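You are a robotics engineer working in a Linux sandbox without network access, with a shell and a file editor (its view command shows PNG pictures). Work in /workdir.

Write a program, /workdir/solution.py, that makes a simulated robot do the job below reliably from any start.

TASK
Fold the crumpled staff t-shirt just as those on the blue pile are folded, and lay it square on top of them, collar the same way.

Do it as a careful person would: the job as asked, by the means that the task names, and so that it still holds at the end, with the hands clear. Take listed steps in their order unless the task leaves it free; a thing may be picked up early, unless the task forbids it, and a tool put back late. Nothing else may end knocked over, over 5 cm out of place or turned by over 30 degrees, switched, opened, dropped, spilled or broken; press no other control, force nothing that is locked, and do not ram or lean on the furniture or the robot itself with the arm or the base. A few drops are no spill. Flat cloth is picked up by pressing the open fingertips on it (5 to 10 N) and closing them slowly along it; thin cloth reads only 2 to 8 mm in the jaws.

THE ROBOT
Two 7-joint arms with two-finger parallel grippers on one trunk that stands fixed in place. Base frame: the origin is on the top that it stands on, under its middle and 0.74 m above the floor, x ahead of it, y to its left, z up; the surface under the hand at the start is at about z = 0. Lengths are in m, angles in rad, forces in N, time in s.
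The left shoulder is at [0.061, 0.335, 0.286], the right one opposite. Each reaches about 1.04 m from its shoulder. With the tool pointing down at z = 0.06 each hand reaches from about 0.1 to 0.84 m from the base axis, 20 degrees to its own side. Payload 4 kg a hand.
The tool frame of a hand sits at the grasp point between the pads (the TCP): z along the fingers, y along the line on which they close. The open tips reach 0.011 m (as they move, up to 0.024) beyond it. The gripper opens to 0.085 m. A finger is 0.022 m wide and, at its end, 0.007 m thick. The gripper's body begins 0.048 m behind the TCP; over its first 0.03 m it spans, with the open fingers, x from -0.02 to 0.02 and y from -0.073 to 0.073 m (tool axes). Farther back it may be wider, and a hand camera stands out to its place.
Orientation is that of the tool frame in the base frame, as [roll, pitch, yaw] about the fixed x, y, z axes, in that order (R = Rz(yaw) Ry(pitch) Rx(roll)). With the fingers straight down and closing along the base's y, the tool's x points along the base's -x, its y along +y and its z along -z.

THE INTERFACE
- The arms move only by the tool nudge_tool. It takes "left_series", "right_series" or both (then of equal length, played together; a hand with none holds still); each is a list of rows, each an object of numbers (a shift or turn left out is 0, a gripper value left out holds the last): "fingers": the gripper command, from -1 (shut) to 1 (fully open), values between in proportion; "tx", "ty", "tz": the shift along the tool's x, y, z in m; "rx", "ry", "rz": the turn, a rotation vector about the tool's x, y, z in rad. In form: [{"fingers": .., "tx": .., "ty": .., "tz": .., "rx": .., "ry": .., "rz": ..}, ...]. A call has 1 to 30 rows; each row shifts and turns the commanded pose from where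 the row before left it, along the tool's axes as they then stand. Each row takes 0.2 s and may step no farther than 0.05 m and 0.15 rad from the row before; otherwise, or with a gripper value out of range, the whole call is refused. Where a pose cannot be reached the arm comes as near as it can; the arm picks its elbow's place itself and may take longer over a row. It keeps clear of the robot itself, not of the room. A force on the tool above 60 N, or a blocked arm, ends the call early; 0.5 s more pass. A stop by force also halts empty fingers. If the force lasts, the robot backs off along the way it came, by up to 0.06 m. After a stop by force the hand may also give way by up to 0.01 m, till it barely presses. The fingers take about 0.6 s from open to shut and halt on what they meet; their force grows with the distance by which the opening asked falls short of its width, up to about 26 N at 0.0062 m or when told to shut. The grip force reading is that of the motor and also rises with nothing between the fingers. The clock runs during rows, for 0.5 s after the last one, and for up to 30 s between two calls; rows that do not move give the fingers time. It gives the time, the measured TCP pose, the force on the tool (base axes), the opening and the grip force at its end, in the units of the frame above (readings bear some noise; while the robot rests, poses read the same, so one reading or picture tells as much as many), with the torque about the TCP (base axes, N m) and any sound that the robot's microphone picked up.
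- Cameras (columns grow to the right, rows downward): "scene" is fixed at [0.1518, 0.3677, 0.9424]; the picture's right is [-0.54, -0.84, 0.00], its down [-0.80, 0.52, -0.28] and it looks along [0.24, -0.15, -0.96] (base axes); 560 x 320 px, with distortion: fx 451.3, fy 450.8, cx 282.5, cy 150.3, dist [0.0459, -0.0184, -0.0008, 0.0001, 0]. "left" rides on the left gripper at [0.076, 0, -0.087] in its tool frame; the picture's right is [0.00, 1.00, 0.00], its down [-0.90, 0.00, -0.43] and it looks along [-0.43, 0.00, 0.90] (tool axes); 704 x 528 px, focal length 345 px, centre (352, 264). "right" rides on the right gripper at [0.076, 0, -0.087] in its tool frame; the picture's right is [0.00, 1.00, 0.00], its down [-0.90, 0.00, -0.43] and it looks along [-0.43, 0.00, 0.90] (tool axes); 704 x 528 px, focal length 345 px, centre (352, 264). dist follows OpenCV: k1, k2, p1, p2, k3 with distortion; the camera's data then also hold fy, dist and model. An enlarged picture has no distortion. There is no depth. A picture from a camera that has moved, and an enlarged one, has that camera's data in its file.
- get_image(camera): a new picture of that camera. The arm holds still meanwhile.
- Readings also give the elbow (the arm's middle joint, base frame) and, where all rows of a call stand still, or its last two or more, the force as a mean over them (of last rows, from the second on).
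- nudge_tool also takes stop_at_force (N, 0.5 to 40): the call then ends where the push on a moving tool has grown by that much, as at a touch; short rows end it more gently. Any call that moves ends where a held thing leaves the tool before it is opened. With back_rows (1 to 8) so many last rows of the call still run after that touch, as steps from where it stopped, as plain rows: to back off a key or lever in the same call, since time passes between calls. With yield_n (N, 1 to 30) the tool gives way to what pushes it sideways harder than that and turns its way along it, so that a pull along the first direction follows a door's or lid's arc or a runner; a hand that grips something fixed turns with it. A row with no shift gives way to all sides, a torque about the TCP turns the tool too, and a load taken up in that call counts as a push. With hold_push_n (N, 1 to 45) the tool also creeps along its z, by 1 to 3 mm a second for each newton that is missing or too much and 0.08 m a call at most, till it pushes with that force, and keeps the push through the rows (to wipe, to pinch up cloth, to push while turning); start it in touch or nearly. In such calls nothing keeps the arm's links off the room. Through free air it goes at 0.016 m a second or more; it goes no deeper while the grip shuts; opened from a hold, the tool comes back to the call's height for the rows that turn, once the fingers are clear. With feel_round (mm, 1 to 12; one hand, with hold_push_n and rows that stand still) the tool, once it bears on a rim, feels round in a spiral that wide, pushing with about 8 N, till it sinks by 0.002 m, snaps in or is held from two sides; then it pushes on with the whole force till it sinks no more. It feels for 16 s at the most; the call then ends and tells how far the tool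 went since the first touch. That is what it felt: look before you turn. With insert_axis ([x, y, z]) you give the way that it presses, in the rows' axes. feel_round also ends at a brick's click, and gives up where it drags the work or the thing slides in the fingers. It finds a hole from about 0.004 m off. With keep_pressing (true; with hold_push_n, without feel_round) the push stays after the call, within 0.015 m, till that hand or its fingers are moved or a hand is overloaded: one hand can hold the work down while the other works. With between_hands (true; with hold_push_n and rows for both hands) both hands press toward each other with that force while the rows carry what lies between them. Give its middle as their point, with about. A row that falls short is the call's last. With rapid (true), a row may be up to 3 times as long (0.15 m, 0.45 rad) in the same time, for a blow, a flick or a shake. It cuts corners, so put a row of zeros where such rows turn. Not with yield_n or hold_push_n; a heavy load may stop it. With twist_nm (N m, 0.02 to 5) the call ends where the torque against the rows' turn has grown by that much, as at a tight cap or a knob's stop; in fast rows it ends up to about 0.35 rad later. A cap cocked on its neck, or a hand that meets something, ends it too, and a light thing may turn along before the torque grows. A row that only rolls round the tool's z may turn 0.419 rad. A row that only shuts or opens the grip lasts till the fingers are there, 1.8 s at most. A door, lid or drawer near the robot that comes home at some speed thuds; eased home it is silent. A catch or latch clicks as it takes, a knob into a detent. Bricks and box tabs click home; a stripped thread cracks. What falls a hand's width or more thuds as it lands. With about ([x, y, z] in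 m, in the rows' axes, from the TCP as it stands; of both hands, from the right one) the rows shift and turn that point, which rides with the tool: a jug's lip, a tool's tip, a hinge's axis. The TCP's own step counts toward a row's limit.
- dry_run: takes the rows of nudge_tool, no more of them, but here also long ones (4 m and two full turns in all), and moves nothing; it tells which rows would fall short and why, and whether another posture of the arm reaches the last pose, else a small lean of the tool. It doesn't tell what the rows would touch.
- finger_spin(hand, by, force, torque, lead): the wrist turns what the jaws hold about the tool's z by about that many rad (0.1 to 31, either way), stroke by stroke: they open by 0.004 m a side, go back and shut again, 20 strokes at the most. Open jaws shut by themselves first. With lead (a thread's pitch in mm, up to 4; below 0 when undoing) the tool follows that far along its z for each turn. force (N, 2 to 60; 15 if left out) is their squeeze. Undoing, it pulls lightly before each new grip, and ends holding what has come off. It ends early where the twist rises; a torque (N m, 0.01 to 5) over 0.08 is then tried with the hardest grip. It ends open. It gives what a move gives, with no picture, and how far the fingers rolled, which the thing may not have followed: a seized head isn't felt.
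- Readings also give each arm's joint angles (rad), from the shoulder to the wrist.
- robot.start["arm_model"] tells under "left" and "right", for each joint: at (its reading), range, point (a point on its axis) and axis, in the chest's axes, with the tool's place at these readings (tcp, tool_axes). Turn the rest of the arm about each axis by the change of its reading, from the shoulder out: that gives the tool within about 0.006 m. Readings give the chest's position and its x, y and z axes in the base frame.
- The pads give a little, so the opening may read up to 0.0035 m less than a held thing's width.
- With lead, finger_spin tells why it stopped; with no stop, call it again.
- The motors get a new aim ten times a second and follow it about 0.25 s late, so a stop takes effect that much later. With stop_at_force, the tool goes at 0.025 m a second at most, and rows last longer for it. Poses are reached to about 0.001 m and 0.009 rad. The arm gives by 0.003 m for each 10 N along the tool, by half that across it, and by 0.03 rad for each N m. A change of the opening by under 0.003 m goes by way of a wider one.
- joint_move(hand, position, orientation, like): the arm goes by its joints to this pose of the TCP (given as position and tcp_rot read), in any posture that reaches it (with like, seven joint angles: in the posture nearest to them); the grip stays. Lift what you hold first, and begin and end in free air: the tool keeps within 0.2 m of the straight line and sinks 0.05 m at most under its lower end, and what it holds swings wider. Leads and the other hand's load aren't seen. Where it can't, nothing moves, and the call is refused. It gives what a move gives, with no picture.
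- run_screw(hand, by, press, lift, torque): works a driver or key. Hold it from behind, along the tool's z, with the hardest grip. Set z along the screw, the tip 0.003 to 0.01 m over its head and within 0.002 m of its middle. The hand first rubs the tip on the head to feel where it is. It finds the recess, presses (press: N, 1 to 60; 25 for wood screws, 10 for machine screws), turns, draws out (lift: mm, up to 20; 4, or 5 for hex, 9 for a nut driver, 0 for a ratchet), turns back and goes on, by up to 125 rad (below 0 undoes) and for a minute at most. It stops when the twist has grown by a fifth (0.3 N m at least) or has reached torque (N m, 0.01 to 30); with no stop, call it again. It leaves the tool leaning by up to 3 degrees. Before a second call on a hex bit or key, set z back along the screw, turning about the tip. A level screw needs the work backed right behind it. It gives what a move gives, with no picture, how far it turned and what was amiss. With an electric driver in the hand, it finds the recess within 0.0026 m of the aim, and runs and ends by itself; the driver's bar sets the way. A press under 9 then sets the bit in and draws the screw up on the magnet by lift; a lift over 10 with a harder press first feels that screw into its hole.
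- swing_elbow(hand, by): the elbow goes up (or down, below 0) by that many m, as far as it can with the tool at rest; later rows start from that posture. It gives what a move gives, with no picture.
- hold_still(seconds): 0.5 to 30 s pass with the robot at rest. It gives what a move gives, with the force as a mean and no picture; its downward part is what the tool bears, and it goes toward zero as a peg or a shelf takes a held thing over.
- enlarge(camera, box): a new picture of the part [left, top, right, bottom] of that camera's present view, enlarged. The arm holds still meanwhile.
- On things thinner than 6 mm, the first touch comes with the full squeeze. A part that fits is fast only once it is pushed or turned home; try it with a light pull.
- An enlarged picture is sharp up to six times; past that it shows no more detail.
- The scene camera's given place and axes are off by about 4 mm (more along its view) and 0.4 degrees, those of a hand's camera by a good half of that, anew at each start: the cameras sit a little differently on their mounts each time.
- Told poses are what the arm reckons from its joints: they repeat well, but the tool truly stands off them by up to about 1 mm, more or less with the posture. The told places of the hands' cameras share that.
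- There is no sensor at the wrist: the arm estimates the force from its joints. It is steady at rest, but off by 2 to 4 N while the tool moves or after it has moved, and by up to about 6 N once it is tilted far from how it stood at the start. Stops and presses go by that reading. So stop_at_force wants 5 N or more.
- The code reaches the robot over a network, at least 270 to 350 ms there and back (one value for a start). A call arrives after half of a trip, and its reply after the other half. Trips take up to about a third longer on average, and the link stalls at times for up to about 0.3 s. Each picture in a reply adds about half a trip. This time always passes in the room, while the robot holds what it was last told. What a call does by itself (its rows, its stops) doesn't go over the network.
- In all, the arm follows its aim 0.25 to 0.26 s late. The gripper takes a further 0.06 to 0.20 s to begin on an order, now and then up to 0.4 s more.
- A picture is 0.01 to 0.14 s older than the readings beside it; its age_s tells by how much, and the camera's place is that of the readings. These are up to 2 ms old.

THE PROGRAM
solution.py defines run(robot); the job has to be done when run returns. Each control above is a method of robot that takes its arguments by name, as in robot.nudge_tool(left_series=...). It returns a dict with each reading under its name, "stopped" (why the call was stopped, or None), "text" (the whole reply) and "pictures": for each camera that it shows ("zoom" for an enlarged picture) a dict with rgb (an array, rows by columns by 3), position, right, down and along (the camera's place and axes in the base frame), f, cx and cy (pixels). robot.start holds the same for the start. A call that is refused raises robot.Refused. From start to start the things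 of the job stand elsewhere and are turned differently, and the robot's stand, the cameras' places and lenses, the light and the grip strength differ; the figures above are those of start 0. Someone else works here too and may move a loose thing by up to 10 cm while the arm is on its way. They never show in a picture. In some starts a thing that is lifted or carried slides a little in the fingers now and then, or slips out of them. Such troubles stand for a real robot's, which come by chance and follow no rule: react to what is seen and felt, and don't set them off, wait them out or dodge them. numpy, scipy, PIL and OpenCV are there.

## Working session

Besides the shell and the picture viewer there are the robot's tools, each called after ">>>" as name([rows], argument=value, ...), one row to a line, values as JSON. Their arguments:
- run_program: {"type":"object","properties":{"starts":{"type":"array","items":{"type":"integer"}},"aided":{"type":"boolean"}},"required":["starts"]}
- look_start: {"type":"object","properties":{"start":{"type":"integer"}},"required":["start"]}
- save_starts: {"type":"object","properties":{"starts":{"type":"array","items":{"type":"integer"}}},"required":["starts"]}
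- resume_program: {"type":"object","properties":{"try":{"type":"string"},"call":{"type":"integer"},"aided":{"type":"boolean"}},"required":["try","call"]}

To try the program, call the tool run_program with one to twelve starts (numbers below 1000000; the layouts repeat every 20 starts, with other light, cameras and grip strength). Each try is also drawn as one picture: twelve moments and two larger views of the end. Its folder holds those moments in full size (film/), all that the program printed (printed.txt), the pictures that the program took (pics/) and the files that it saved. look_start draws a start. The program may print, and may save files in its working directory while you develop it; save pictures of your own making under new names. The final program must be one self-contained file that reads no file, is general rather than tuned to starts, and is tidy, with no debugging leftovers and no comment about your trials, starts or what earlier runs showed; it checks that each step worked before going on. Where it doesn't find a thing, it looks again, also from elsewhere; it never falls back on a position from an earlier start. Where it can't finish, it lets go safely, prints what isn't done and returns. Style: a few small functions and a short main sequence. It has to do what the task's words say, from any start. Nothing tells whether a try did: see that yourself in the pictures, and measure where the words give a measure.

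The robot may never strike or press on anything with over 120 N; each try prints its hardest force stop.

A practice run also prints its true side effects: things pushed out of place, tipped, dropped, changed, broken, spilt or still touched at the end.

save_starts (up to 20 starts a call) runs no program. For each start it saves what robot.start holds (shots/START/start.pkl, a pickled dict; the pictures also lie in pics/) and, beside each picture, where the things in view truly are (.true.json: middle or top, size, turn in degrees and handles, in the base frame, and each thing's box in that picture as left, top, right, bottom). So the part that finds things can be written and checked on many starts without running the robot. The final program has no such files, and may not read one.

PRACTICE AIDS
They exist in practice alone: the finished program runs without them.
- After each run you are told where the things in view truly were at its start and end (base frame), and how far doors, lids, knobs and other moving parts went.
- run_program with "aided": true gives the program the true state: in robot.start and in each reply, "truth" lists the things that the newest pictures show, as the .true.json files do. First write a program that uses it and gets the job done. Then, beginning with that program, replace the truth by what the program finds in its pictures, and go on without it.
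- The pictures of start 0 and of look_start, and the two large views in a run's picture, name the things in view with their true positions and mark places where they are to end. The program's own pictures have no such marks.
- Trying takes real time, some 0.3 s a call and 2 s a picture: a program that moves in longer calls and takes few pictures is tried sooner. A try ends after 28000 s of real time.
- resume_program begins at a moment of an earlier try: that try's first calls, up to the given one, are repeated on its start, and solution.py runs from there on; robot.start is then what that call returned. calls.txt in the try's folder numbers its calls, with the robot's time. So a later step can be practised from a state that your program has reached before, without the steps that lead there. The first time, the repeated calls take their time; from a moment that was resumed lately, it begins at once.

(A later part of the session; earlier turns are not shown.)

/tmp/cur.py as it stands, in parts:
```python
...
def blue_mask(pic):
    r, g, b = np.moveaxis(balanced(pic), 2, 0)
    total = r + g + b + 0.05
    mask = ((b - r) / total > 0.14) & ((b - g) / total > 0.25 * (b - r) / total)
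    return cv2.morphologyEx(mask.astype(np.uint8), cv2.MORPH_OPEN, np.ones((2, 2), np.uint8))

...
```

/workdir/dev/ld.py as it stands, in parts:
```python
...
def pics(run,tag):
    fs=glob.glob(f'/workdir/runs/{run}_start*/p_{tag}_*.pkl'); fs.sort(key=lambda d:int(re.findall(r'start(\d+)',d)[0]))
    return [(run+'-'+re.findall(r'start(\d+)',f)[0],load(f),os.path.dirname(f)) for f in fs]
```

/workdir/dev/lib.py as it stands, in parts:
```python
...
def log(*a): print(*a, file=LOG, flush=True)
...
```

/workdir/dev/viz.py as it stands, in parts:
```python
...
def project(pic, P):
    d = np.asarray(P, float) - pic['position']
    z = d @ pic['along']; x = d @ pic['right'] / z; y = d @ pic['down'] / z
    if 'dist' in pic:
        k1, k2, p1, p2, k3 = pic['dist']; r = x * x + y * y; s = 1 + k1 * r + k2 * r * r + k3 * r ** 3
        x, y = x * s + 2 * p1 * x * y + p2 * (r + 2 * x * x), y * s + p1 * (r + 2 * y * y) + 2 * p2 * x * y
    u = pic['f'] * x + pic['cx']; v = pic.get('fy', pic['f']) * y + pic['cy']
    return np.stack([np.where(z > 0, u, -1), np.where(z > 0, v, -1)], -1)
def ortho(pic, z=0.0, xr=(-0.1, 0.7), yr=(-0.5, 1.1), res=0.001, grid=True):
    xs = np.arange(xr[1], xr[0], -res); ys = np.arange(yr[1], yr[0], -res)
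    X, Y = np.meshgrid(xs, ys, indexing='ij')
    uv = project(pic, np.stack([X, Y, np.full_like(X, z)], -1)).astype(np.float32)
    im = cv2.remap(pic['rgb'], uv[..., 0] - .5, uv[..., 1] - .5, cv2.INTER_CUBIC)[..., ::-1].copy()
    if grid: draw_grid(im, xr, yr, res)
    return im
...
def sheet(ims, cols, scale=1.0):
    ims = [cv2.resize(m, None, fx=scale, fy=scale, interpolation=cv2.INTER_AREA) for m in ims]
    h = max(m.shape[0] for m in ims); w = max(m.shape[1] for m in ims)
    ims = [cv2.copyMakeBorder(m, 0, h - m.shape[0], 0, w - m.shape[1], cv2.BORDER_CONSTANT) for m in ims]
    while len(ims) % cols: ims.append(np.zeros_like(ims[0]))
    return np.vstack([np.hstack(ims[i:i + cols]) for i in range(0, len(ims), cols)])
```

```bash
cd /workdir/dev; cat t4.py sh.py ld.py t.py t2.py; ls ../runs | tail -30; ls ../runs/013_start1; cat ../runs/013_start1/printed.txt
```

```text
from viz import *
import glob,sys,re
run=sys.argv[1]; tags=sys.argv[2].split(','); rows=[]
B=dict(v3=(.01,(0.22,0.66),(-.05,.72)),mid=(.02,(0.15,0.66),(.3,.95)),d0=(.04,(0.05,0.56),(.5,1.)))
res=float(sys.argv[4]) if len(sys.argv)>4 else 0.002
for d in sorted(glob.glob(f'/workdir/runs/{run}_start*'),key=lambda d:int(re.findall(r'start(\d+)',d)[0])):
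  s=re.findall(r'start(\d+)',d)[0]
  if len(sys.argv)>3 and sys.argv[3]!='all' and s not in sys.argv[3].split(','): continue
  if not glob.glob(f'{d}/p_{tags[0]}_*.pkl'): continue
  ims=[]; H=int(0.47/res)
  for t in tags:
    z,xr,yr=B.get(t,(.055,(-.04,0.43),(.58,.98))); f=glob.glob(f'{d}/p_{t}_*.pkl')
    if f:
      im=ortho(load(f[0]),z=z,xr=xr,yr=yr,res=res,grid=t in B); im=np.clip(im*1.25,0,255).astype(np.uint8)
      if t not in B: cv2.rectangle(im,(int((yr[1]-.945)/res),int((xr[1]-.381)/res)),(int((yr[1]-.659)/res),int((xr[1]-.009)/res)),(0,255,255),1)
    else: im=np.zeros((H,int((yr[1]-yr[0])/res),3),np.uint8)
    im=cv2.copyMakeBorder(im,0,max(0,H-im.shape[0]),0,0,0)[:H]; cv2.putText(im,s+' '+t,(25,30),0,.5,(255,0,255),2); ims.append(im)
  rows.append(np.hstack(ims))
cv2.imwrite('o.png',sheet(rows,int(sys.argv[5]) if len(sys.argv)>5 else 1,1))
"""sh.py RUN TAG[,TAG] [starts] : ortho views of saved pictures"""
from viz import *
import glob, os, re
run, tags = sys.argv[1], sys.argv[2].split(',')
dirs = sorted(glob.glob(f'/workdir/runs/{run}_*'), key=lambda d: int(re.findall(r'start(\d+)', d)[0]))
if len(sys.argv) > 3 and sys.argv[3] != 'all': dirs = [d for d in dirs if re.findall(r'start(\d+)', d)[0] in sys.argv[3].split(',')]
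res = float(os.environ.get('RES', 0.002)); cols = int(os.environ.get('COLS', 4)); ims = []
for d in dirs:
    for t in tags:
        f = glob.glob(f'{d}/p_{t}_*.pkl')
        if not f: continue
        p = load(f[0])
        im = p['rgb'][..., ::-1].copy() if os.environ.get('RAW') else ortho(p, z=float(os.environ.get('Z', 0.005)), xr=eval(os.environ.get('XR', '(0.08,0.68)')), yr=eval(os.environ.get('YR', '(-0.1,0.8)')), res=res)
        cv2.putText(im, d.split('start')[-1] + ' ' + t, (30, 32), 0, .6, (255, 0, 255), 2); ims.append(im)
cv2.imwrite('o.png', sheet(ims, cols, float(os.environ.get('SC', 1))))
import os, re, glob, sys
from viz import load, ortho, sheet
_cwd=os.getcwd(); os.makedirs('/tmp/mock',exist_ok=True); os.chdir('/tmp/mock')
exec(open('/workdir/solution.py').read()); os.chdir(_cwd)
def pics(run,tag):
    fs=glob.glob(f'/workdir/runs/{run}_start*/p_{tag}_*.pkl'); fs.sort(key=lambda d:int(re.findall(r'start(\d+)',d)[0]))
    return [(run+'-'+re.findall(r'start(\d+)',f)[0],load(f),os.path.dirname(f)) for f in fs]
from ld import *
from scipy.ndimage import gaussian_filter
ims=[]
for run,tag in (('013','v4'),('013','v5'),('012','v4'),('012','v5')):
  for n,p,d in pics(run,tag):
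    im=ortho(p,z=0.055,xr=(-0.02,0.14),yr=(0.62,0.96),res=0.001,grid=False)
    I=np.log(im.astype(float).sum(2)+10)
    g1=gaussian_filter(I,(1.0,4),order=(1,0)); g2=gaussian_filter(I,(4,4),order=(1,0))
    e=(g1-g2)
    v=np.clip(128+e*5000,0,255).astype(np.uint8)
    a=np.vstack([np.clip(im*1.4,0,255).astype(np.uint8),cv2.cvtColor(v,cv2.COLOR_GRAY2BGR)]); cv2.putText(a,n+tag,(5,20),0,.5,(255,0,255),2); ims.append(a)
cv2.imwrite('o.png',sheet(ims,6,.95))
from viz import *
import re,sys,glob
run=sys.argv[1]; ims=[]
for d in sorted(glob.glob(f'/workdir/runs/{run}_start*'),key=lambda d:int(re.findall(r'start(\d+)',d)[0])):
    s=re.findall(r'start(\d+)',d)[0]
    L=open(f'{d}/log.txt').read(); v=[float(x) for x in re.findall(r'-?\d+\.\d*',re.search(r'grips.*',L).group())]
    p=load(f'{d}/p_v1_left.pkl'); r=0.0009
    im=ortho(p,z=0.012,xr=(0.46,0.64),yr=(-0.01,0.41),res=r,grid=False)
    im=np.clip(im*1.7,0,255).astype(np.uint8)
    f=lambda q:(int((.41-q[1])/r),int((.64-q[0])/r))
    for c,a in ((v[:2],v[4]),(v[2:4],v[5])):
      a=np.radians(a)
      for k in (-1,1):
        q=np.array(c)+k*0.021*np.array([-np.sin(a),np.cos(a)]); e=0.011*np.array([np.cos(a),np.sin(a)])
        cv2.line(im,f(q-e),f(q+e),(0,255,255),1)
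    cv2.putText(im,s,(10,30),0,.7,(255,0,255),2)
    p=load(f'{d}/p_v2_left.pkl')
    im2=np.rot90(np.clip(ortho(p,z=0.012,xr=(0.18,0.60),yr=(-0.02,0.2),res=r,grid=False)*1.7,0,255).astype(np.uint8))[:,::-1]
    w=min(im.shape[1],im2.shape[1]); ims.append(np.vstack([im[:,:w],im2[:,:w]]))
    m=re.findall(r'\[(pinch|hang|laid)\].*\n.*open (\S+) (\S+).*\n(?:.*open (\S+) (\S+))?',L); print(s,L.split('\n')[0],[x[1:] for x in m[:4]])
cv2.imwrite('o1.png',sheet(ims,4,1))
012_start4
012_start5
012_start6
012_start7
012_start8
012_start9
013_start1
013_start10
013_start11
013_start12
013_start2
013_start3
013_start4
013_start5
013_start6
013_start7
013_start8
013_start9
014_start1
014_start10
014_start11
014_start12
014_start2
014_start3
014_start4
014_start5
014_start6
014_start7
014_start8
014_start9
calls.txt
film
film.png
log.txt
p_d0_right.pkl
p_mid_right.pkl
p_pile_left.pkl
p_rolled_scene.pkl
p_v0_left.pkl
p_v1_left.pkl
p_v2_left.pkl
p_v3_left.pkl
p_v4_left.pkl
p_v5_left.pkl
pics
printed.txt
solution.py
```

```bash
cd /workdir/dev; cat mock.py; cat ../runs/013_start1/log.txt
```

```text
"""Kinematic stand-in for the robot: checks rows, reach and clearances."""
import sys, pickle, numpy as np, os, copy
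sys.path.insert(0, '/workdir/dev')
from scipy.spatial.transform import Rotation as Rot
import kin
def seg(a, b, n=8): return a + np.linspace(0, 1, n)[:, None] * (b - a)
def spheres(h, q):
    P, R, pts, _ = kin.fk(h, q)
    out = [(seg(pts[0] * [1, 1, 0], pts[1], 6), .05, 'base'), (seg(pts[1], pts[3]), .052, 'upper'), (seg(pts[3], pts[5]), .045, 'fore'),
           (seg(pts[5], P - R[:, 2] * .09), .042, 'wrist'), ((P + R @ [.076, 0, -.087])[None], .025, 'cam'), ((P + R @ [.06, 0, -.16])[None], .035, 'vis'),
           ((P + R @ [-.045, 0, -.11])[None], .022, 'plug'), (seg(P - R[:, 2] * .06, P - R[:, 2] * .03, 2), .02, 'finger')]
    return out
BOXES = dict(mast=((-.08, -.04, 0), (.05, .04, .35)), pole=((-.02, -.02, 0), (.02, .02, 1.5)), bottle=((.19, -.095, 0), (.24, -.045, .12)), rack=((.18, -.3, 0), (.25, -.14, .12)),
             envelopes=((-.02, -.17, 0), (.12, -.06, .25)), shelf=((-1, .7, .42), (-.03, .95, .46)), pile=((0.01, .655, 0), (.38, .945, .04)), tray=((.275, -.36, 0), (.455, -.005, .025)))
UP = float(os.environ.get("UP", 0.07))
class Refused(Exception): pass
class Mock:
    Refused = Refused; fake = True
    def __init__(s, start=0):
        s.start = pickle.load(open(f'/workdir/shots/{start}/start.pkl', 'rb'))
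        s.q = {h: np.array(s.start[h + '_joint angles']) for h in ('left', 'right')}
        s.g = dict(left=1., right=1.); s.t = 0; s.calls = 0; s.verbose = False
    def reply(s, text=''):
        r = dict(stopped=None, text=text, t=round(s.t, 1), pictures={})
        for h in s.q:
            P, R, pts, _ = kin.fk(h, s.q[h])
            r[h + '_position'] = P.round(4).tolist(); r[h + '_tcp_rot'] = Rot.from_matrix(R).as_euler('xyz').round(4).tolist()
            r[h + '_force'] = [0, 0, 0]; r[h + '_opening'] = max(0.004, (s.g[h] + 1) * 0.0425); r[h + '_grip_force'] = 0
            r[h + '_joint angles'] = s.q[h].round(2).tolist(); r[h + '_elbow'] = pts[3].round(3).tolist()
        return r
    def check(s, warn):
        S = {h: spheres(h, s.q[h]) for h in s.q}
        for h in S:
            for p, r, name in S[h]:
                for k, d in (('wallx', .645 - p[:, 0].max() - r), ('wally', .945 - p[:, 1].max() - r), ('table', p[:, 2].min() - r if name not in ('base', 'finger') else 1)):
                    if d < 0.01: warn[f'{h} {name} {k}'] = min(warn.get(f'{h} {name} {k}', 1), round(d, 3))
        for h in S:
            for p, r, name in S[h]:
                for k, (lo, hi) in BOXES.items():
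                    d = np.linalg.norm(np.maximum(0, np.maximum(np.array(lo) - p, p - np.array(hi))), axis=1).min() - r
                    if d < 0.01 and name != 'base': warn[f'{h} {name} {k}'] = min(warn.get(f'{h} {name} {k}', 1), round(d, 3))
            own = {n: (p, r) for p, r, n in S[h]}
            for a in ('wrist', 'cam', 'vis', 'finger'):
                for b in ('base', 'upper'):
                    d = np.linalg.norm(own[a][0][:, None] - own[b][0][None], axis=2).min() - own[a][1] - own[b][1]
                    if d < 0.02: warn[f'{h} {a}-{b}'] = min(warn.get(f'{h} {a}-{b}', 1), round(d, 3))
            lim = np.array(kin.M[h]['range'])[:, 1]
            for j in range(7):
                if abs(s.q[h][j]) > lim[j] - 0.06: warn[f'{h} j{j + 1}'] = round(s.q[h][j], 2)
            if s.q[h][3] < 0.3: warn[f'{h} straight'] = round(s.q[h][3], 2)
        for p, r, n in S['left']:
            for p2, r2, n2 in S['right']:
                d = np.linalg.norm(p[:, None] - p2[None], axis=2).min() - r - r2
                if d < 0.02: warn[f'L{n}-R{n2}'] = min(warn.get(f'L{n}-R{n2}', 1), round(d, 3))
    def solve(s, h, p, R):
        q = s.q[h].copy(); lim = np.array(kin.M[h]['range'])
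        m = 0.3; push = np.clip(lim[:, 0] + m - q, 0, None) - np.clip(q - lim[:, 1] + m, 0, None)
        P, Q, pts, axs = kin.fk(h, q); J = np.vstack([np.cross(axs, P - pts).T, axs.T]); n = np.linalg.svd(J)[2][-1]
        up = np.r_[np.cross(axs[:3], pts[3] - pts[:3])[:, 2], np.zeros(4)]
        q = q + n * np.clip(n @ (0.3 * push + UP * up), -.1, .1)
        return kin.ik(h, p, R, q)
    def nudge_tool(s, left_series=None, right_series=None, rapid=False, **kw):
        ser = {h: v for h, v in (('left', left_series), ('right', right_series)) if v}
        n = len(next(iter(ser.values()))); assert all(len(v) == n for v in ser.values()) and 1 <= n <= 30, n
        pose = {h: kin.fk(h, s.q[h])[:2] for h in ser}; warn = {}; s.calls += 1
        for i in range(n):
            for h in ser:
                row = ser[h][i]; p, R = pose[h]
                t = np.array([row.get(k, 0) for k in ('tx', 'ty', 'tz')]); w = np.array([row.get(k, 0) for k in ('rx', 'ry', 'rz')])
                k = 3 if rapid else 1
                if np.linalg.norm(t) > .05 * k or (np.linalg.norm(w) > .15 * k and not (np.linalg.norm(w[:2]) < 1e-6 and abs(w[2]) < .419)): raise Refused(f'row too long {h} {i} {t} {w}')
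                if 'fingers' in row: assert -1 <= row['fingers'] <= 1; s.g[h] = row['fingers']
                pose[h] = p, R = p + R @ t, R @ Rot.from_rotvec(w).as_matrix()
                s.q[h], e = s.solve(h, p, R)
                if e > .003: warn[f'{h} SHORT'] = max(warn.get(f'{h} SHORT', 0), round(e, 3))
            s.check(warn)
        s.t += n * .2 + .85
        if warn: print('   WARN call', s.calls, {k: float(v) for k, v in warn.items()})
        return s.reply()
    def joint_move(s, hand, position, orientation, like=None):
        R = Rot.from_euler('xyz', orientation).as_matrix(); best = None; ref = np.array(like if like is not None else s.q[hand])
        for k in range(20):
            q, e = kin.ik(hand, np.array(position), R, ref + (k > 0) * np.random.randn(7) * .7)
            if e < .002 and (best is None or np.abs(q - ref).sum() < np.abs(best - ref).sum()): best = q
        if best is None: raise Refused('joint_move')
        s.q[hand] = best; s.t += 3; s.calls += 1
        return s.reply()
    def hold_still(s, seconds): s.t += seconds; s.calls += 1; return s.reply()
    def swing_elbow(s, hand, by):
        s.calls += 1; s.t += 2; p, R, pts, _ = kin.fk(hand, s.q[hand]); z0 = pts[3, 2]
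        for _ in range(60):
            P, Q, pts, axs = kin.fk(hand, s.q[hand]); n = np.linalg.svd(np.vstack([np.cross(axs, P - pts).T, axs.T]))[2][-1]
            slope = n @ np.r_[np.cross(axs[:3], pts[3] - pts[:3])[:, 2], np.zeros(4)]
            if abs(slope) < 0.003 or abs(pts[3, 2] - z0) > abs(by): break
            s.q[hand], _ = kin.ik(hand, p, R, s.q[hand] + n * 0.05 * np.sign(slope * by))
        return s.reply()
    def get_image(s, camera):
        r = s.reply(); r['pictures'] = {camera: s.start['pictures'][camera]}; s.t += .5; s.calls += 1; return r
if __name__ == '__main__':
    os.makedirs('/tmp/mock', exist_ok=True); os.chdir('/tmp/mock')
    import warnings; warnings.simplefilter('ignore')
    src = open('/workdir/solution.py').read()
    for st in sys.argv[1:]:
        print('=== start', st); ns = {}; exec(src, ns); m = Mock(int(st)); ns['run'](m); print('sim time', round(m.t))
{'bow': 0.02}
[pile] real 6 t 5.7
    l [0.1902, 0.7446, 0.3902] F [-0.1, -0.2, -0.7] open 0.0852 0.0 q [-0.68, 0.15, 0.65, 1.48, -0.04, 1.34, -0.25]
    r [0.4599, -0.0799, 0.2996] F [0.4, -0.9, -0.5] open 0.0852 0.1 q [0.91, 0.43, 0.55, 1.39, -0.22, 1.39, 0.26]
[ready] real 17 t 12.3
    l [0.4796, 0.4206, 0.4401] F [0.5, 0.0, -0.6] open 0.0852 0.2 q [-0.23, 0.25, -0.01, 1.14, -0.01, 1.7, 0.22]
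    r [0.4604, -0.0802, 0.2999] F [-0.2, -2.2, -0.9] open 0.0852 0.1 q [0.6, 0.4, 0.06, 1.38, -0.03, 1.37, 0.08]
neck 0.720970260102958 [0.55304651 0.55455121] [0.40432843 0.61062283]
tip [0.58202649 0.5114314 ] [0.56086683 0.50141797] 5.341904005378922
[near] real 36 t 16.1
    l [0.5601, 0.5006, 0.0325] F [0.4, 0.3, -0.4] open 0.0424 0.2 q [-0.45, 0.73, -0.09, 1.89, -0.17, 0.22, 0.46]
[pinch] real 120 t 19.4
    l [0.564, 0.5006, 0.029] F [-0.1, -1.8, 7.2] open 0.0028 44.1 q [-0.45, 0.74, -0.1, 1.89, -0.17, 0.2, 0.46]
[drag] real 256 t 23.5
    l [0.5504, 0.0295, 0.0288] F [0.5, 0.2, 0.7] open 0.0028 43.5 q [0.48, 0.84, -0.08, 1.56, 0.03, 0.58, 0.22]
    r [0.4604, -0.0803, 0.2999] F [0.9, -2.1, -0.6] open 0.0852 0.1 q [0.6, 0.4, 0.06, 1.38, -0.03, 1.37, 0.08]
[v1] real 336 t 29.3
    l [0.484, 0.3199, 0.4593] F [-0.2, -0.5, -0.5] open 0.0852 0.0 q [0.13, 0.25, 0.16, 1.08, -0.04, 1.77, 0.02]
    r [0.4604, -0.0802, 0.2999] F [0.6, -1.3, -1.6] open 0.0852 0.1 q [0.6, 0.4, 0.06, 1.38, -0.03, 1.37, 0.08]
    truth {'own_corners': [[0.289, 0.54, 0.01], [0.177, 0.42, 0.002], [0.481, 0.508, 0.01], [0.461, 0.225, 0.023]], 'neck': [0.591, 0.148, 0.002], 'top_z': 0.063, 'lies_open': 0.39}
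neck 0.9631777861416139 [0.60643038 0.06858795] [0.60797975 0.21766848]
grips [0.53567571 0.36307502] [0.58080598 0.04981589] 23.12982373759175 -25.59544709718627
[near] real 372 t 33.9
    l [0.5354, 0.363, 0.0319] F [0.5, 0.1, -0.2] open 0.0424 0.1 q [0.06, 0.76, 0.2, 1.75, -0.22, 0.66, -0.14]
    r [0.5788, 0.0511, 0.0333] F [-0.9, -1.2, -1.5] open 0.0424 0.1 q [1.08, 1.03, 0.48, 1.3, 0.04, 0.73, -1.32]
[pinch] real 649 t 41.9
    l [0.5372, 0.3624, 0.0271] F [0.8, -0.6, 6.7] open 0.0056 9.1 q [0.05, 0.76, 0.19, 1.75, -0.22, 0.64, -0.13]
    r [0.5863, 0.0518, 0.0278] F [1.1, 0.6, 7.4] open 0.0036 7.5 q [1.06, 1.04, 0.48, 1.29, 0.04, 0.71, -1.31]
[hang] real 782 t 47.4
    l [0.3817, 0.5731, 0.6968] F [0.7, -2.1, -1.0] open 0.0048 5.6 q [-0.15, 0.0, 0.46, 0.72, 0.06, 1.76, -0.06]
    r [0.5844, 0.3552, 0.7035] F [0.8, 1.4, -2.7] open 0.0036 5.9 q [1.07, 0.67, 0.15, 0.59, 0.58, 0.42, -0.63]
[laid] real 918 t 53.9
    l [0.2645, 0.1386, 0.036] F [2.6, 0.3, 1.2] open 0.0052 5.9 q [0.76, 0.52, 0.01, 2.39, 0.0, 0.23, -1.45]
    r [0.5573, 0.0593, 0.0352] F [-0.9, 1.5, 0.1] open 0.0036 6.6 q [0.03, 1.04, -0.71, 1.66, 0.5, 0.19, 0.5]
[v2] real 989 t 59.4
    l [0.4804, 0.3204, 0.4595] F [0.5, -0.8, -0.8] open 0.0852 0.1 q [0.2, 0.24, 0.26, 1.1, -0.07, 1.76, 0.04]
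    r [0.4584, -0.0796, 0.3] F [1.3, -1.0, -0.9] open 0.0384 0.1 q [0.19, 0.46, -0.59, 1.37, 0.26, 1.39, -0.16]
    truth {'own_corners': [[0.55, 0.35, 0.001], [0.277, 0.528, 0.011], [0.241, 0.252, 0.039], [0.596, 0.207, 0.001]], 'neck': [0.461, 0.041, 0.002], 'top_z': 0.063, 'lies_open': 0.48}
print [0.43852    0.21201866] -99.5 0.95696604
s3 [0.36071631 0.03764701] [0.38776729 0.02809196] [0.3237572  0.07756751] 81.54139186230789 [0.26105357 0.54157359] [0.34714856 0.4998795 ] 72.32517711131923
[near] real 1005 t 66.2
    l [0.348, 0.5009, 0.031] F [0.4, 0.6, 0.8] open 0.0428 0.2 q [-0.28, 0.6, 0.35, 2.24, -0.54, 0.39, -0.19]
    r [0.3253, 0.0782, 0.0303] F [0.0, -0.7, -1.3] open 0.0424 0.0 q [0.9, 0.78, -0.15, 1.71, 0.17, 0.66, 0.28]
[pinch] real 1138 t 74.1
    l [0.3501, 0.5008, 0.0267] F [1.7, 0.5, 6.9] open 0.0028 5.0 q [-0.3, 0.61, 0.33, 2.24, -0.55, 0.36, -0.18]
    r [0.3265, 0.081, 0.0264] F [-0.2, -1.4, 7.2] open 0.0032 43.6 q [0.89, 0.79, -0.15, 1.7, 0.18, 0.65, 0.28]
[lift3] real 1159 t 75.6
    l [0.3481, 0.501, 0.0832] F [0.3, -0.7, -1.3] open 0.0028 4.9 q [-0.17, 0.47, 0.49, 2.2, -0.41, 0.55, -0.3]
    r [0.3251, 0.0788, 0.0809] F [0.3, -1.7, -1.9] open 0.0032 44.2 q [0.88, 0.69, -0.18, 1.67, 0.16, 0.79, 0.3]
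[hang3] real 1206 t 79.2
    l [0.4206, 0.6496, 0.5688] F [0.5, -1.9, -0.3] open 0.0028 4.3 q [-0.54, 0.25, 0.75, 0.92, -0.71, 1.78, -0.56]
    r [0.418, 0.0209, 0.57] F [1.8, 2.0, -1.9] open 0.0032 44.0 q [0.55, -0.04, -0.26, 1.34, 0.08, 1.06, 0.75]
[laid3] real 1287 t 85.2
    l [0.3225, 0.6518, 0.065] F [1.4, -2.1, -0.1] open 0.0028 4.8 q [-0.84, 0.62, 0.48, 2.2, -1.34, 0.71, 0.86]
    r [0.322, 0.021, 0.0458] F [-0.3, 0.6, -0.9] open 0.0028 44.1 q [1.45, 0.68, 0.32, 2.11, 0.77, 0.3, -0.37]
[v3] real 1316 t 91.4
    l [0.4819, 0.3212, 0.459] F [-1.5, -0.7, -0.2] open 0.0852 0.0 q [0.12, 0.24, 0.15, 1.1, -0.04, 1.76, 0.01]
    r [0.4602, -0.079, 0.2998] F [-0.8, -1.8, -1.2] open 0.026 0.2 q [0.71, 0.4, 0.24, 1.38, -0.1, 1.38, 0.14]
    truth {'own_corners': [[0.464, 0.569, 0.002], [0.423, 0.629, 0.002], [0.524, 0.126, 0.006], [0.414, 0.113, 0.001]], 'neck': [0.448, -0.007, 0.002], 'top_z': 0.038, 'lies_open': 0.51}
strip 0.34881973448186854 0.3200579425623919 0.6007118147024504
print [0.14672555 0.70568095] -147.0 0.2896269
[near] real 1334 t 100.6
    l [0.5737, 0.3494, 0.0357] F [-0.1, 0.0, 0.3] open 0.0424 0.1 q [-0.08, 0.7, -0.03, 2.1, 0.11, -0.11, -0.04]
    r [0.3451, 0.3486, 0.0355] F [1.8, 0.5, -1.4] open 0.0432 0.2 q [1.25, 1.22, 0.11, 0.65, 0.01, 1.14, -0.7]
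[pinch] real 1463 t 109.0
    l [0.5811, 0.3499, 0.0286] F [-1.1, 0.8, 7.5] open 0.0044 7.6 q [-0.06, 0.72, -0.02, 2.08, 0.1, -0.13, -0.04]
    r [0.3481, 0.3524, 0.0264] F [-1.5, -0.8, 7.3] open 0.0024 43.8 q [1.25, 1.23, 0.11, 0.66, 0.01, 1.11, -0.7]
[back] real 1541 t 112.7
    l [0.5739, 0.0971, 0.2212] F [0.7, 1.4, -1.5] open 0.004 6.9 q [0.26, 0.4, -0.18, 1.8, 0.0, 0.45, -0.39]
    r [0.3448, 0.0975, 0.2199] F [1.3, 0.2, -1.2] open 0.002 44.0 q [0.92, 0.41, -0.0, 1.67, -0.13, 0.83, -0.58]
[rolled] real 1655 t 117.5
    l [0.5748, 0.55, 0.0854] F [-0.1, 0.1, -0.9] open 0.004 6.5 q [-0.83, 0.7, -0.42, 1.91, -0.02, 0.13, 0.59]
    r [0.3481, 0.5485, 0.0834] F [2.4, 2.1, 1.7] open 0.002 43.9 q [1.24, 1.28, -0.0, 0.67, -0.13, 0.36, -0.88]
    truth {'own_corners': [[0.499, 0.367, 0.002], [0.424, 0.382, 0.001], [0.514, 0.341, 0.019], [0.408, 0.341, 0.001]], 'neck': [0.429, 0.218, 0.002], 'top_z': 0.083, 'lies_open': 0.29}
[turned] real 1750 t 122.2
    l [0.3963, 0.7039, 0.0855] F [0.6, -1.0, 0.0] open 0.004 6.9 q [-0.87, 0.57, -0.0, 1.99, -0.17, 0.25, 0.3]
    r [0.2249, 0.55, 0.086] F [2.2, 0.7, 0.3] open 0.002 43.9 q [1.2, 1.23, -0.33, 0.84, -0.01, 0.29, -0.44]
[free4] real 1808 t 126.1
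    l [0.3963, 0.7039, 0.0854] F [0.1, -0.4, 0.0] open 0.004 6.2 q [-0.87, 0.57, -0.0, 1.99, -0.17, 0.25, 0.3]
    r [0.36, 0.3602, 0.3205] F [3.1, 0.7, -1.5] open 0.0848 0.0 q [0.51, 0.83, -0.92, 1.24, 0.2, 0.52, 0.65]
    truth {'own_corners': [[0.452, 0.506, 0.002], [0.383, 0.471, 0.001], [0.477, 0.497, 0.02], [0.397, 0.429, 0.001]], 'neck': [0.487, 0.346, 0.002], 'top_z': 0.076, 'lies_open': 0.31}
[dragged] real 1902 t 130.1
    l [0.1859, 0.842, 0.0849] F [0.4, -0.8, -0.6] open 0.004 7.3 q [-1.3, 0.59, 0.04, 2.03, -0.24, 0.08, 0.33]
    truth {'own_corners': [[0.395, 0.718, 0.017], [0.35, 0.642, 0.002], [0.382, 0.729, 0.051], [0.367, 0.631, 0.013]], 'neck': [0.483, 0.637, 0.002], 'top_z': 0.088, 'lies_open': 0.27}
[dragged] real 1977 t 133.3
    l [0.031, 0.9071, 0.085] F [-0.1, 1.0, -0.2] open 0.004 6.6 q [-1.51, 0.71, 0.04, 2.16, -0.24, -0.54, 0.22]
[end] real 2017 t 138.9
    l [0.1904, 0.7469, 0.3896] F [-0.4, 0.7, -0.3] open 0.0852 0.0 q [-0.81, 0.15, 0.49, 1.47, -0.01, 1.34, -0.28]
    r [0.4591, -0.0793, 0.2999] F [0.3, -2.1, -2.3] open 0.0848 0.2 q [0.36, 0.42, -0.3, 1.37, 0.12, 1.37, -0.06]
    truth {'own_corners': [[0.273, 0.837, 0.044], [0.286, 0.747, 0.043], [0.246, 0.849, 0.054], [0.259, 0.745, 0.044]], 'neck': [0.379, 0.766, 0.041], 'top_z': 0.09, 'lies_open': 0.29}
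print [0.168 0.784] 0.0 0.95346856
fix [0.03220532 0.68051709] [-0.012 -0.005]
[near] real 2033 t 142.5
    l [0.0327, 0.6788, 0.0764] F [-0.3, 1.2, 0.2] open 0.0428 0.2 q [-1.11, 0.46, 0.47, 2.34, -0.02, 0.21, -0.03]
[pinch] real 2083 t 145.2
    l [0.0314, 0.6806, 0.0659] F [0.4, 2.1, 0.9] open 0.0 35.2 q [-1.14, 0.49, 0.44, 2.34, -0.03, 0.18, -0.02]
[pulled] real 2104 t 146.8
    l [0.0194, 0.6758, 0.078] F [0.2, 0.0, -0.2] open 0.0 35.3 q [-1.18, 0.44, 0.44, 2.35, -0.01, 0.19, 0.01]
[over] real 2111 t 149.8
    l [0.1896, 0.7458, 0.391] F [-1.1, -0.7, -1.4] open 0.0852 0.0 q [-0.79, 0.14, 0.52, 1.47, -0.01, 1.34, -0.28]
    truth {'own_corners': [[0.273, 0.837, 0.044], [0.286, 0.747, 0.043], [0.246, 0.849, 0.054], [0.259, 0.745, 0.044]], 'neck': [0.378, 0.766, 0.041], 'top_z': 0.09, 'lies_open': 0.29}
print [0.168 0.782] 0.0 0.95885146
```

```bash
cd /workdir/dev; python3 t4.py 013 v3,v4,v5 all 0.002 3; python3 -c "
import cv2;print(cv2.imread('o.png').shape)"; grep -H "^{" ../runs/013_start*/log.txt
```

```text
(702, 2355, 3)
../runs/013_start1/log.txt:{'bow': 0.02}
../runs/013_start10/log.txt:{'bow': 0.015, 'spin': 25, 'fix': 'f', 'ur': 0.04, 'ul': 0.18}
../runs/013_start11/log.txt:{'bow': 0.04, 'e': 0.032, 'gap': 0.015}
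../runs/013_start12/log.txt:{'a': 12, 'bow': 0.045, 'zd': 0.078}
../runs/013_start2/log.txt:{'bow': 0.035, 'ul': 0.18}
../runs/013_start3/log.txt:{'bow': 0.02, 'zd': 0.073, 'ur': 0.015}
../runs/013_start4/log.txt:{'bow': 0.02, 'zd': 0.105, 'ur': 0.04}
../runs/013_start5/log.txt:{'bow': 0, 'fix': 'fn', 'ul': 0.18, 'ur': 0.015}
../runs/013_start6/log.txt:{'a': 25, 'bow': 0.035, 'short': 0.015}
../runs/013_start7/log.txt:{'a': 55, 'bow': 0.01, 'short': 0.015, 'ul': 0.175}
../runs/013_start8/log.txt:{'a': 25, 'bow': 0.02, 'spin': 15, 'zd': 0.073}
../runs/013_start9/log.txt:{'bow': 0.03, 'gap': 0.025, 'short': 0.025, 'ul': 0.15}
```

View /workdir/dev/o.png

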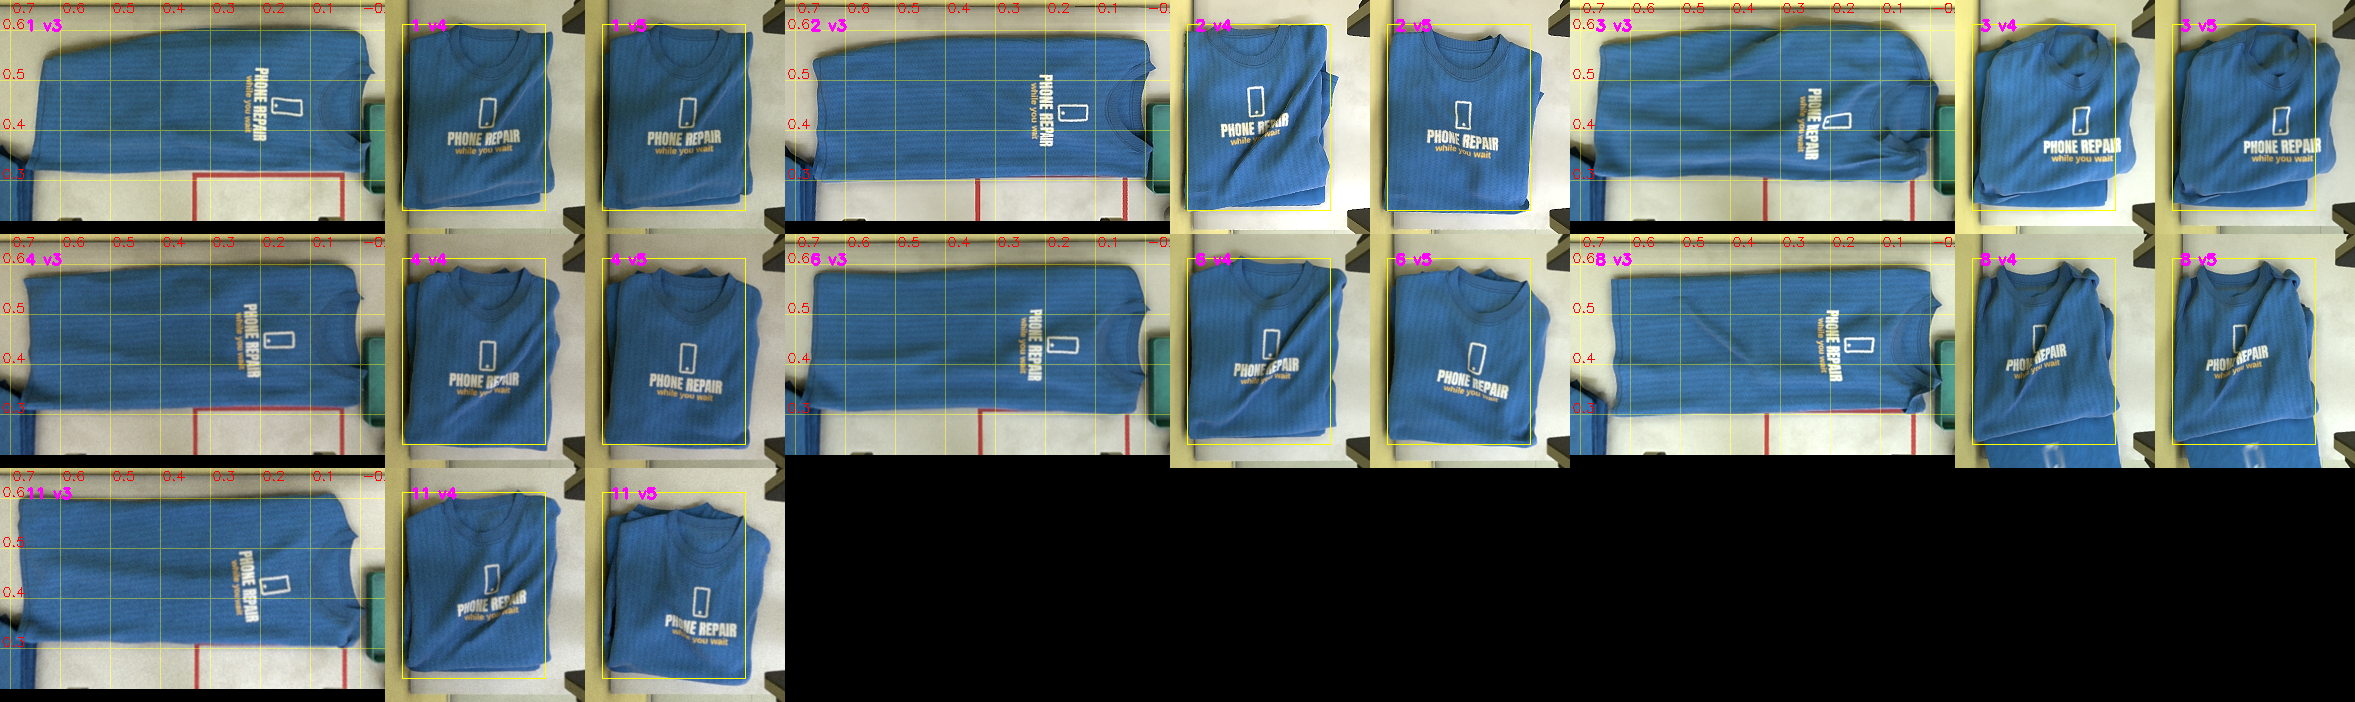

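```bash
cd /workdir/dev; for s in 2 4 6 11; do echo == $s; grep -E "truth|fix|print|strip" ../runs/013_start$s/log.txt | tail -6; done; cat > t.py <<'E'
from ld import *
ims=[]
for n,p,d in pics('013','pile')[:1]+[x for x in pics('013','v5') if x[0] in('013-2','013-4','013-6')]:
    im=ortho(p,z=0.055 if ims else 0.039,xr=(-0.04,0.44),yr=(0.58,0.98),res=0.0008,grid=False); im=np.clip(im*1.3,0,255).astype(np.uint8)
    r=0.0008; cv2.rectangle(im,(int((.98-.945)/r),int((.44-.381)/r)),(int((.98-.659)/r),int((.44-.009)/r)),(0,255,255),1); ims.append(im)
cv2.imwrite('o.png',sheet(ims,4,1))
E
python3 t.py
```

```text
== 2
    truth {'own_corners': [[0.417, 0.744, 0.008], [0.327, 0.64, 0.002], [0.411, 0.749, 0.043], [0.375, 0.655, 0.007]], 'neck': [0.503, 0.684, 0.002], 'top_z': 0.073, 'lies_open': 0.28}
    truth {'own_corners': [[0.292, 0.871, 0.049], [0.307, 0.729, 0.044], [0.311, 0.849, 0.05], [0.276, 0.771, 0.044]], 'neck': [0.384, 0.826, 0.034], 'top_z': 0.086, 'lies_open': 0.29}
print [0.194 0.814] 9.5 0.9017272
fix [0.07352808 0.68773851] [-0.05353341 -0.005     ]
    truth {'own_corners': [[0.286, 0.862, 0.05], [0.285, 0.714, 0.047], [0.285, 0.82, 0.054], [0.256, 0.761, 0.044]], 'neck': [0.358, 0.789, 0.041], 'top_z': 0.082, 'lies_open': 0.3}
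print [0.168 0.796] -8.0 0.9566176
== 4
    truth {'own_corners': [[0.4, 0.681, 0.005], [0.319, 0.633, 0.002], [0.383, 0.712, 0.048], [0.345, 0.626, 0.031]], 'neck': [0.472, 0.643, 0.002], 'top_z': 0.094, 'lies_open': 0.28}
    truth {'own_corners': [[0.291, 0.798, 0.048], [0.279, 0.702, 0.046], [0.245, 0.826, 0.056], [0.227, 0.733, 0.05]], 'neck': [0.356, 0.766, 0.041], 'top_z': 0.079, 'lies_open': 0.3}
print [0.15  0.784] 0.0 0.9479362
fix [0.03209549 0.67737186] [-0.012 -0.005]
    truth {'own_corners': [[0.29, 0.797, 0.049], [0.275, 0.699, 0.048], [0.244, 0.823, 0.055], [0.225, 0.732, 0.05]], 'neck': [0.348, 0.76, 0.041], 'top_z': 0.075, 'lies_open': 0.3}
print [0.142 0.782] -7.0 0.9718174
== 6
    truth {'own_corners': [[0.388, 0.692, 0.001], [0.336, 0.622, 0.002], [0.393, 0.647, 0.026], [0.38, 0.62, 0.002]], 'neck': [0.485, 0.593, 0.002], 'top_z': 0.077, 'lies_open': 0.3}
    truth {'own_corners': [[0.288, 0.834, 0.048], [0.295, 0.72, 0.048], [0.269, 0.801, 0.059], [0.273, 0.765, 0.044]], 'neck': [0.378, 0.768, 0.041], 'top_z': 0.087, 'lies_open': 0.3}
print [0.176 0.794] 6.5 0.92027116
fix [0.07020063 0.69016714] [-0.0485503 -0.005    ]
    truth {'own_corners': [[0.286, 0.832, 0.048], [0.266, 0.703, 0.051], [0.246, 0.784, 0.059], [0.266, 0.761, 0.045]], 'neck': [0.345, 0.735, 0.041], 'top_z': 0.081, 'lies_open': 0.3}
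print [0.146 0.776] -14.0 0.955002
== 11
    truth {'own_corners': [[0.375, 0.798, 0.001], [0.389, 0.672, 0.001], [0.43, 0.703, 0.001], [0.353, 0.663, 0.052]], 'neck': [0.478, 0.635, 0.002], 'top_z': 0.075, 'lies_open': 0.29}
    truth {'own_corners': [[0.352, 0.903, 0.041], [0.306, 0.778, 0.044], [0.312, 0.828, 0.044], [0.232, 0.771, 0.059]], 'neck': [0.374, 0.778, 0.04], 'top_z': 0.081, 'lies_open': 0.3}
print [0.168 0.774] 11.0 0.94132775
fix [0.08039184 0.68345143] [-0.06124894 -0.005     ]
    truth {'own_corners': [[0.347, 0.894, 0.046], [0.274, 0.751, 0.055], [0.283, 0.79, 0.045], [0.202, 0.756, 0.053]], 'neck': [0.33, 0.73, 0.041], 'top_z': 0.078, 'lies_open': 0.3}
print [0.124 0.754] -8.0 0.94553906
```

View /workdir/dev/o.png

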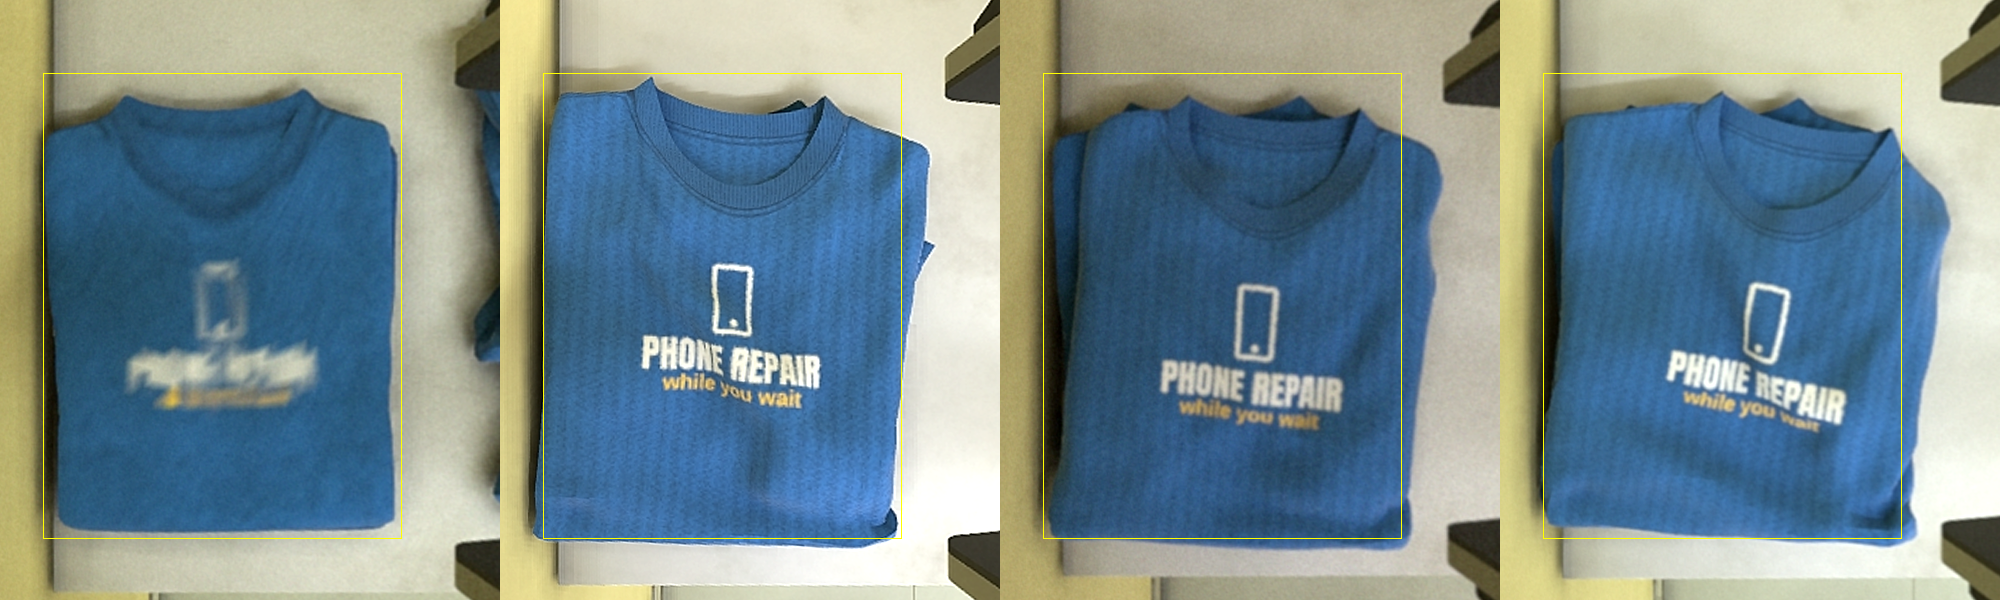

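```bash
cd /workdir/dev; cat viz.py; cat > t.py <<'E'
from ld import *
from scipy.ndimage import gaussian_filter, map_coordinates
def sample(pic, image, points, z):
    uv = project(pic, np.dstack([points, np.full(points.shape[:2], z)])).astype(np.float32)
    return cv2.remap(image.astype(np.float32), uv[..., 0], uv[..., 1], cv2.INTER_LINEAR)
def fold_edge(pic, z):
    xs, ys = np.arange(-0.04, 0.13, 0.001), np.arange(0.69, 0.91, 0.001)
    grid = np.stack(np.meshgrid(xs, ys, indexing='ij'), -1)
    light = np.log(sample(pic, pic['rgb'].sum(2), grid, z) + 10)
    blue = sample(pic, blue_mask(pic), grid, z) > 0.5
    depth = np.cumsum(blue, 0)
    light = np.where(depth > 4, light, light[np.argmax(depth > 4, 0), np.arange(len(ys))])
    step = gaussian_filter(light, (1.0, 4), order=(1, 0)) - gaussian_filter(light, 4, order=(1, 0))
    score = np.where(depth > 5, np.clip(step / 0.012, -0.2, 1), np.where(depth > 0, 0.3, 0))
    score = maximum_filter1d(score, 3, axis=0)
    # best smooth path
    total = score[:, 0].copy(); back = []
    t = np.linspace(0, 1, len(ys)); best = (-9,)
    a, b, c = np.meshgrid(np.arange(10, 140, 2), np.arange(25, 80, 2), np.arange(-10, 11, 2), indexing='ij')
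    rows = (a[..., None] * (1 - t[::4]) + b[..., None] * t[::4] + c[..., None] * 4 * (t * (1 - t))[::4]).round().astype(int)
    s = score[np.clip(rows, 0, len(xs) - 1), np.arange(len(ys))[::4]].mean(-1) - 0.004 * abs(c)
    k = np.unravel_index(s.argmax(), s.shape)
    return xs[rows[k]], ys[::4], s[k], score
ims=[]
for run,tag in (('013','v4'),('013','v5'),('012','v4'),('012','v5')):
  for n,p,d in pics(run,tag):
    im=ortho(p,z=0.055,xr=(-0.04,0.13),yr=(0.62,0.96),res=0.001,grid=False); im=np.clip(im*1.5,0,255).astype(np.uint8)
    x,y,s,sc=fold_edge(p,0.055); a=im.copy()
    for u,v in zip(x[::2],y[::2]): cv2.circle(a,(int((.96-v)*1000),int((.13-u)*1000)),1,(0,0,255),-1)
    cv2.putText(a,f'{n}{tag} {s:.2f} {x[0]:.3f} {x[-1]:.3f}',(5,20),0,.5,(255,0,255),2); ims.append(a)
cv2.imwrite('o.png',sheet(ims,6,1))
E
python3 t.py
```

```text
import numpy as np, cv2, pickle, json, sys
def load(path):
    if path.endswith('.pkl'):
        d = pickle.load(open(path, 'rb')); return d['pic']
    p = json.load(open(path[:-4] + '.json'))
    p = {k: (np.array(v) if isinstance(v, list) else v) for k, v in p.items()}
    p['rgb'] = cv2.imread(path)[..., ::-1].copy()
    return p
def project(pic, P):
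    d = np.asarray(P, float) - pic['position']
    z = d @ pic['along']; x = d @ pic['right'] / z; y = d @ pic['down'] / z
    if 'dist' in pic:
        k1, k2, p1, p2, k3 = pic['dist']; r = x * x + y * y; s = 1 + k1 * r + k2 * r * r + k3 * r ** 3
        x, y = x * s + 2 * p1 * x * y + p2 * (r + 2 * x * x), y * s + p1 * (r + 2 * y * y) + 2 * p2 * x * y
    u = pic['f'] * x + pic['cx']; v = pic.get('fy', pic['f']) * y + pic['cy']
    return np.stack([np.where(z > 0, u, -1), np.where(z > 0, v, -1)], -1)
def ortho(pic, z=0.0, xr=(-0.1, 0.7), yr=(-0.5, 1.1), res=0.001, grid=True):
    xs = np.arange(xr[1], xr[0], -res); ys = np.arange(yr[1], yr[0], -res)
    X, Y = np.meshgrid(xs, ys, indexing='ij')
    uv = project(pic, np.stack([X, Y, np.full_like(X, z)], -1)).astype(np.float32)
    im = cv2.remap(pic['rgb'], uv[..., 0] - .5, uv[..., 1] - .5, cv2.INTER_CUBIC)[..., ::-1].copy()
    if grid: draw_grid(im, xr, yr, res)
    return im
def draw_grid(im, xr, yr, res):
    ov = im.copy()
    for x in np.arange(np.ceil(xr[0] * 10), xr[1] * 10 + .01) / 10:
        r = int(round((xr[1] - x) / res)); cv2.line(ov, (0, r), (im.shape[1], r), (0, 255, 255), 1); cv2.putText(im, f'{x:.1f}', (2, r - 2), 0, .45, (0, 0, 255), 1); cv2.putText(ov, f'{x:.1f}', (2, r - 2), 0, .45, (0, 0, 255), 1)
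    for y in np.arange(np.ceil(yr[0] * 10), yr[1] * 10 + .01) / 10:
        c = int(round((yr[1] - y) / res)); cv2.line(ov, (c, 0), (c, im.shape[0]), (0, 255, 255), 1); cv2.putText(im, f'{y:.1f}', (c + 2, 12), 0, .45, (0, 0, 255), 1); cv2.putText(ov, f'{y:.1f}', (c + 2, 12), 0, .45, (0, 0, 255), 1)
    cv2.addWeighted(ov, .3, im, .7, 0, im)
def sheet(ims, cols, scale=1.0):
    ims = [cv2.resize(m, None, fx=scale, fy=scale, interpolation=cv2.INTER_AREA) for m in ims]
    h = max(m.shape[0] for m in ims); w = max(m.shape[1] for m in ims)
    ims = [cv2.copyMakeBorder(m, 0, h - m.shape[0], 0, w - m.shape[1], cv2.BORDER_CONSTANT) for m in ims]
    while len(ims) % cols: ims.append(np.zeros_like(ims[0]))
    return np.vstack([np.hstack(ims[i:i + cols]) for i in range(0, len(ims), cols)])
```

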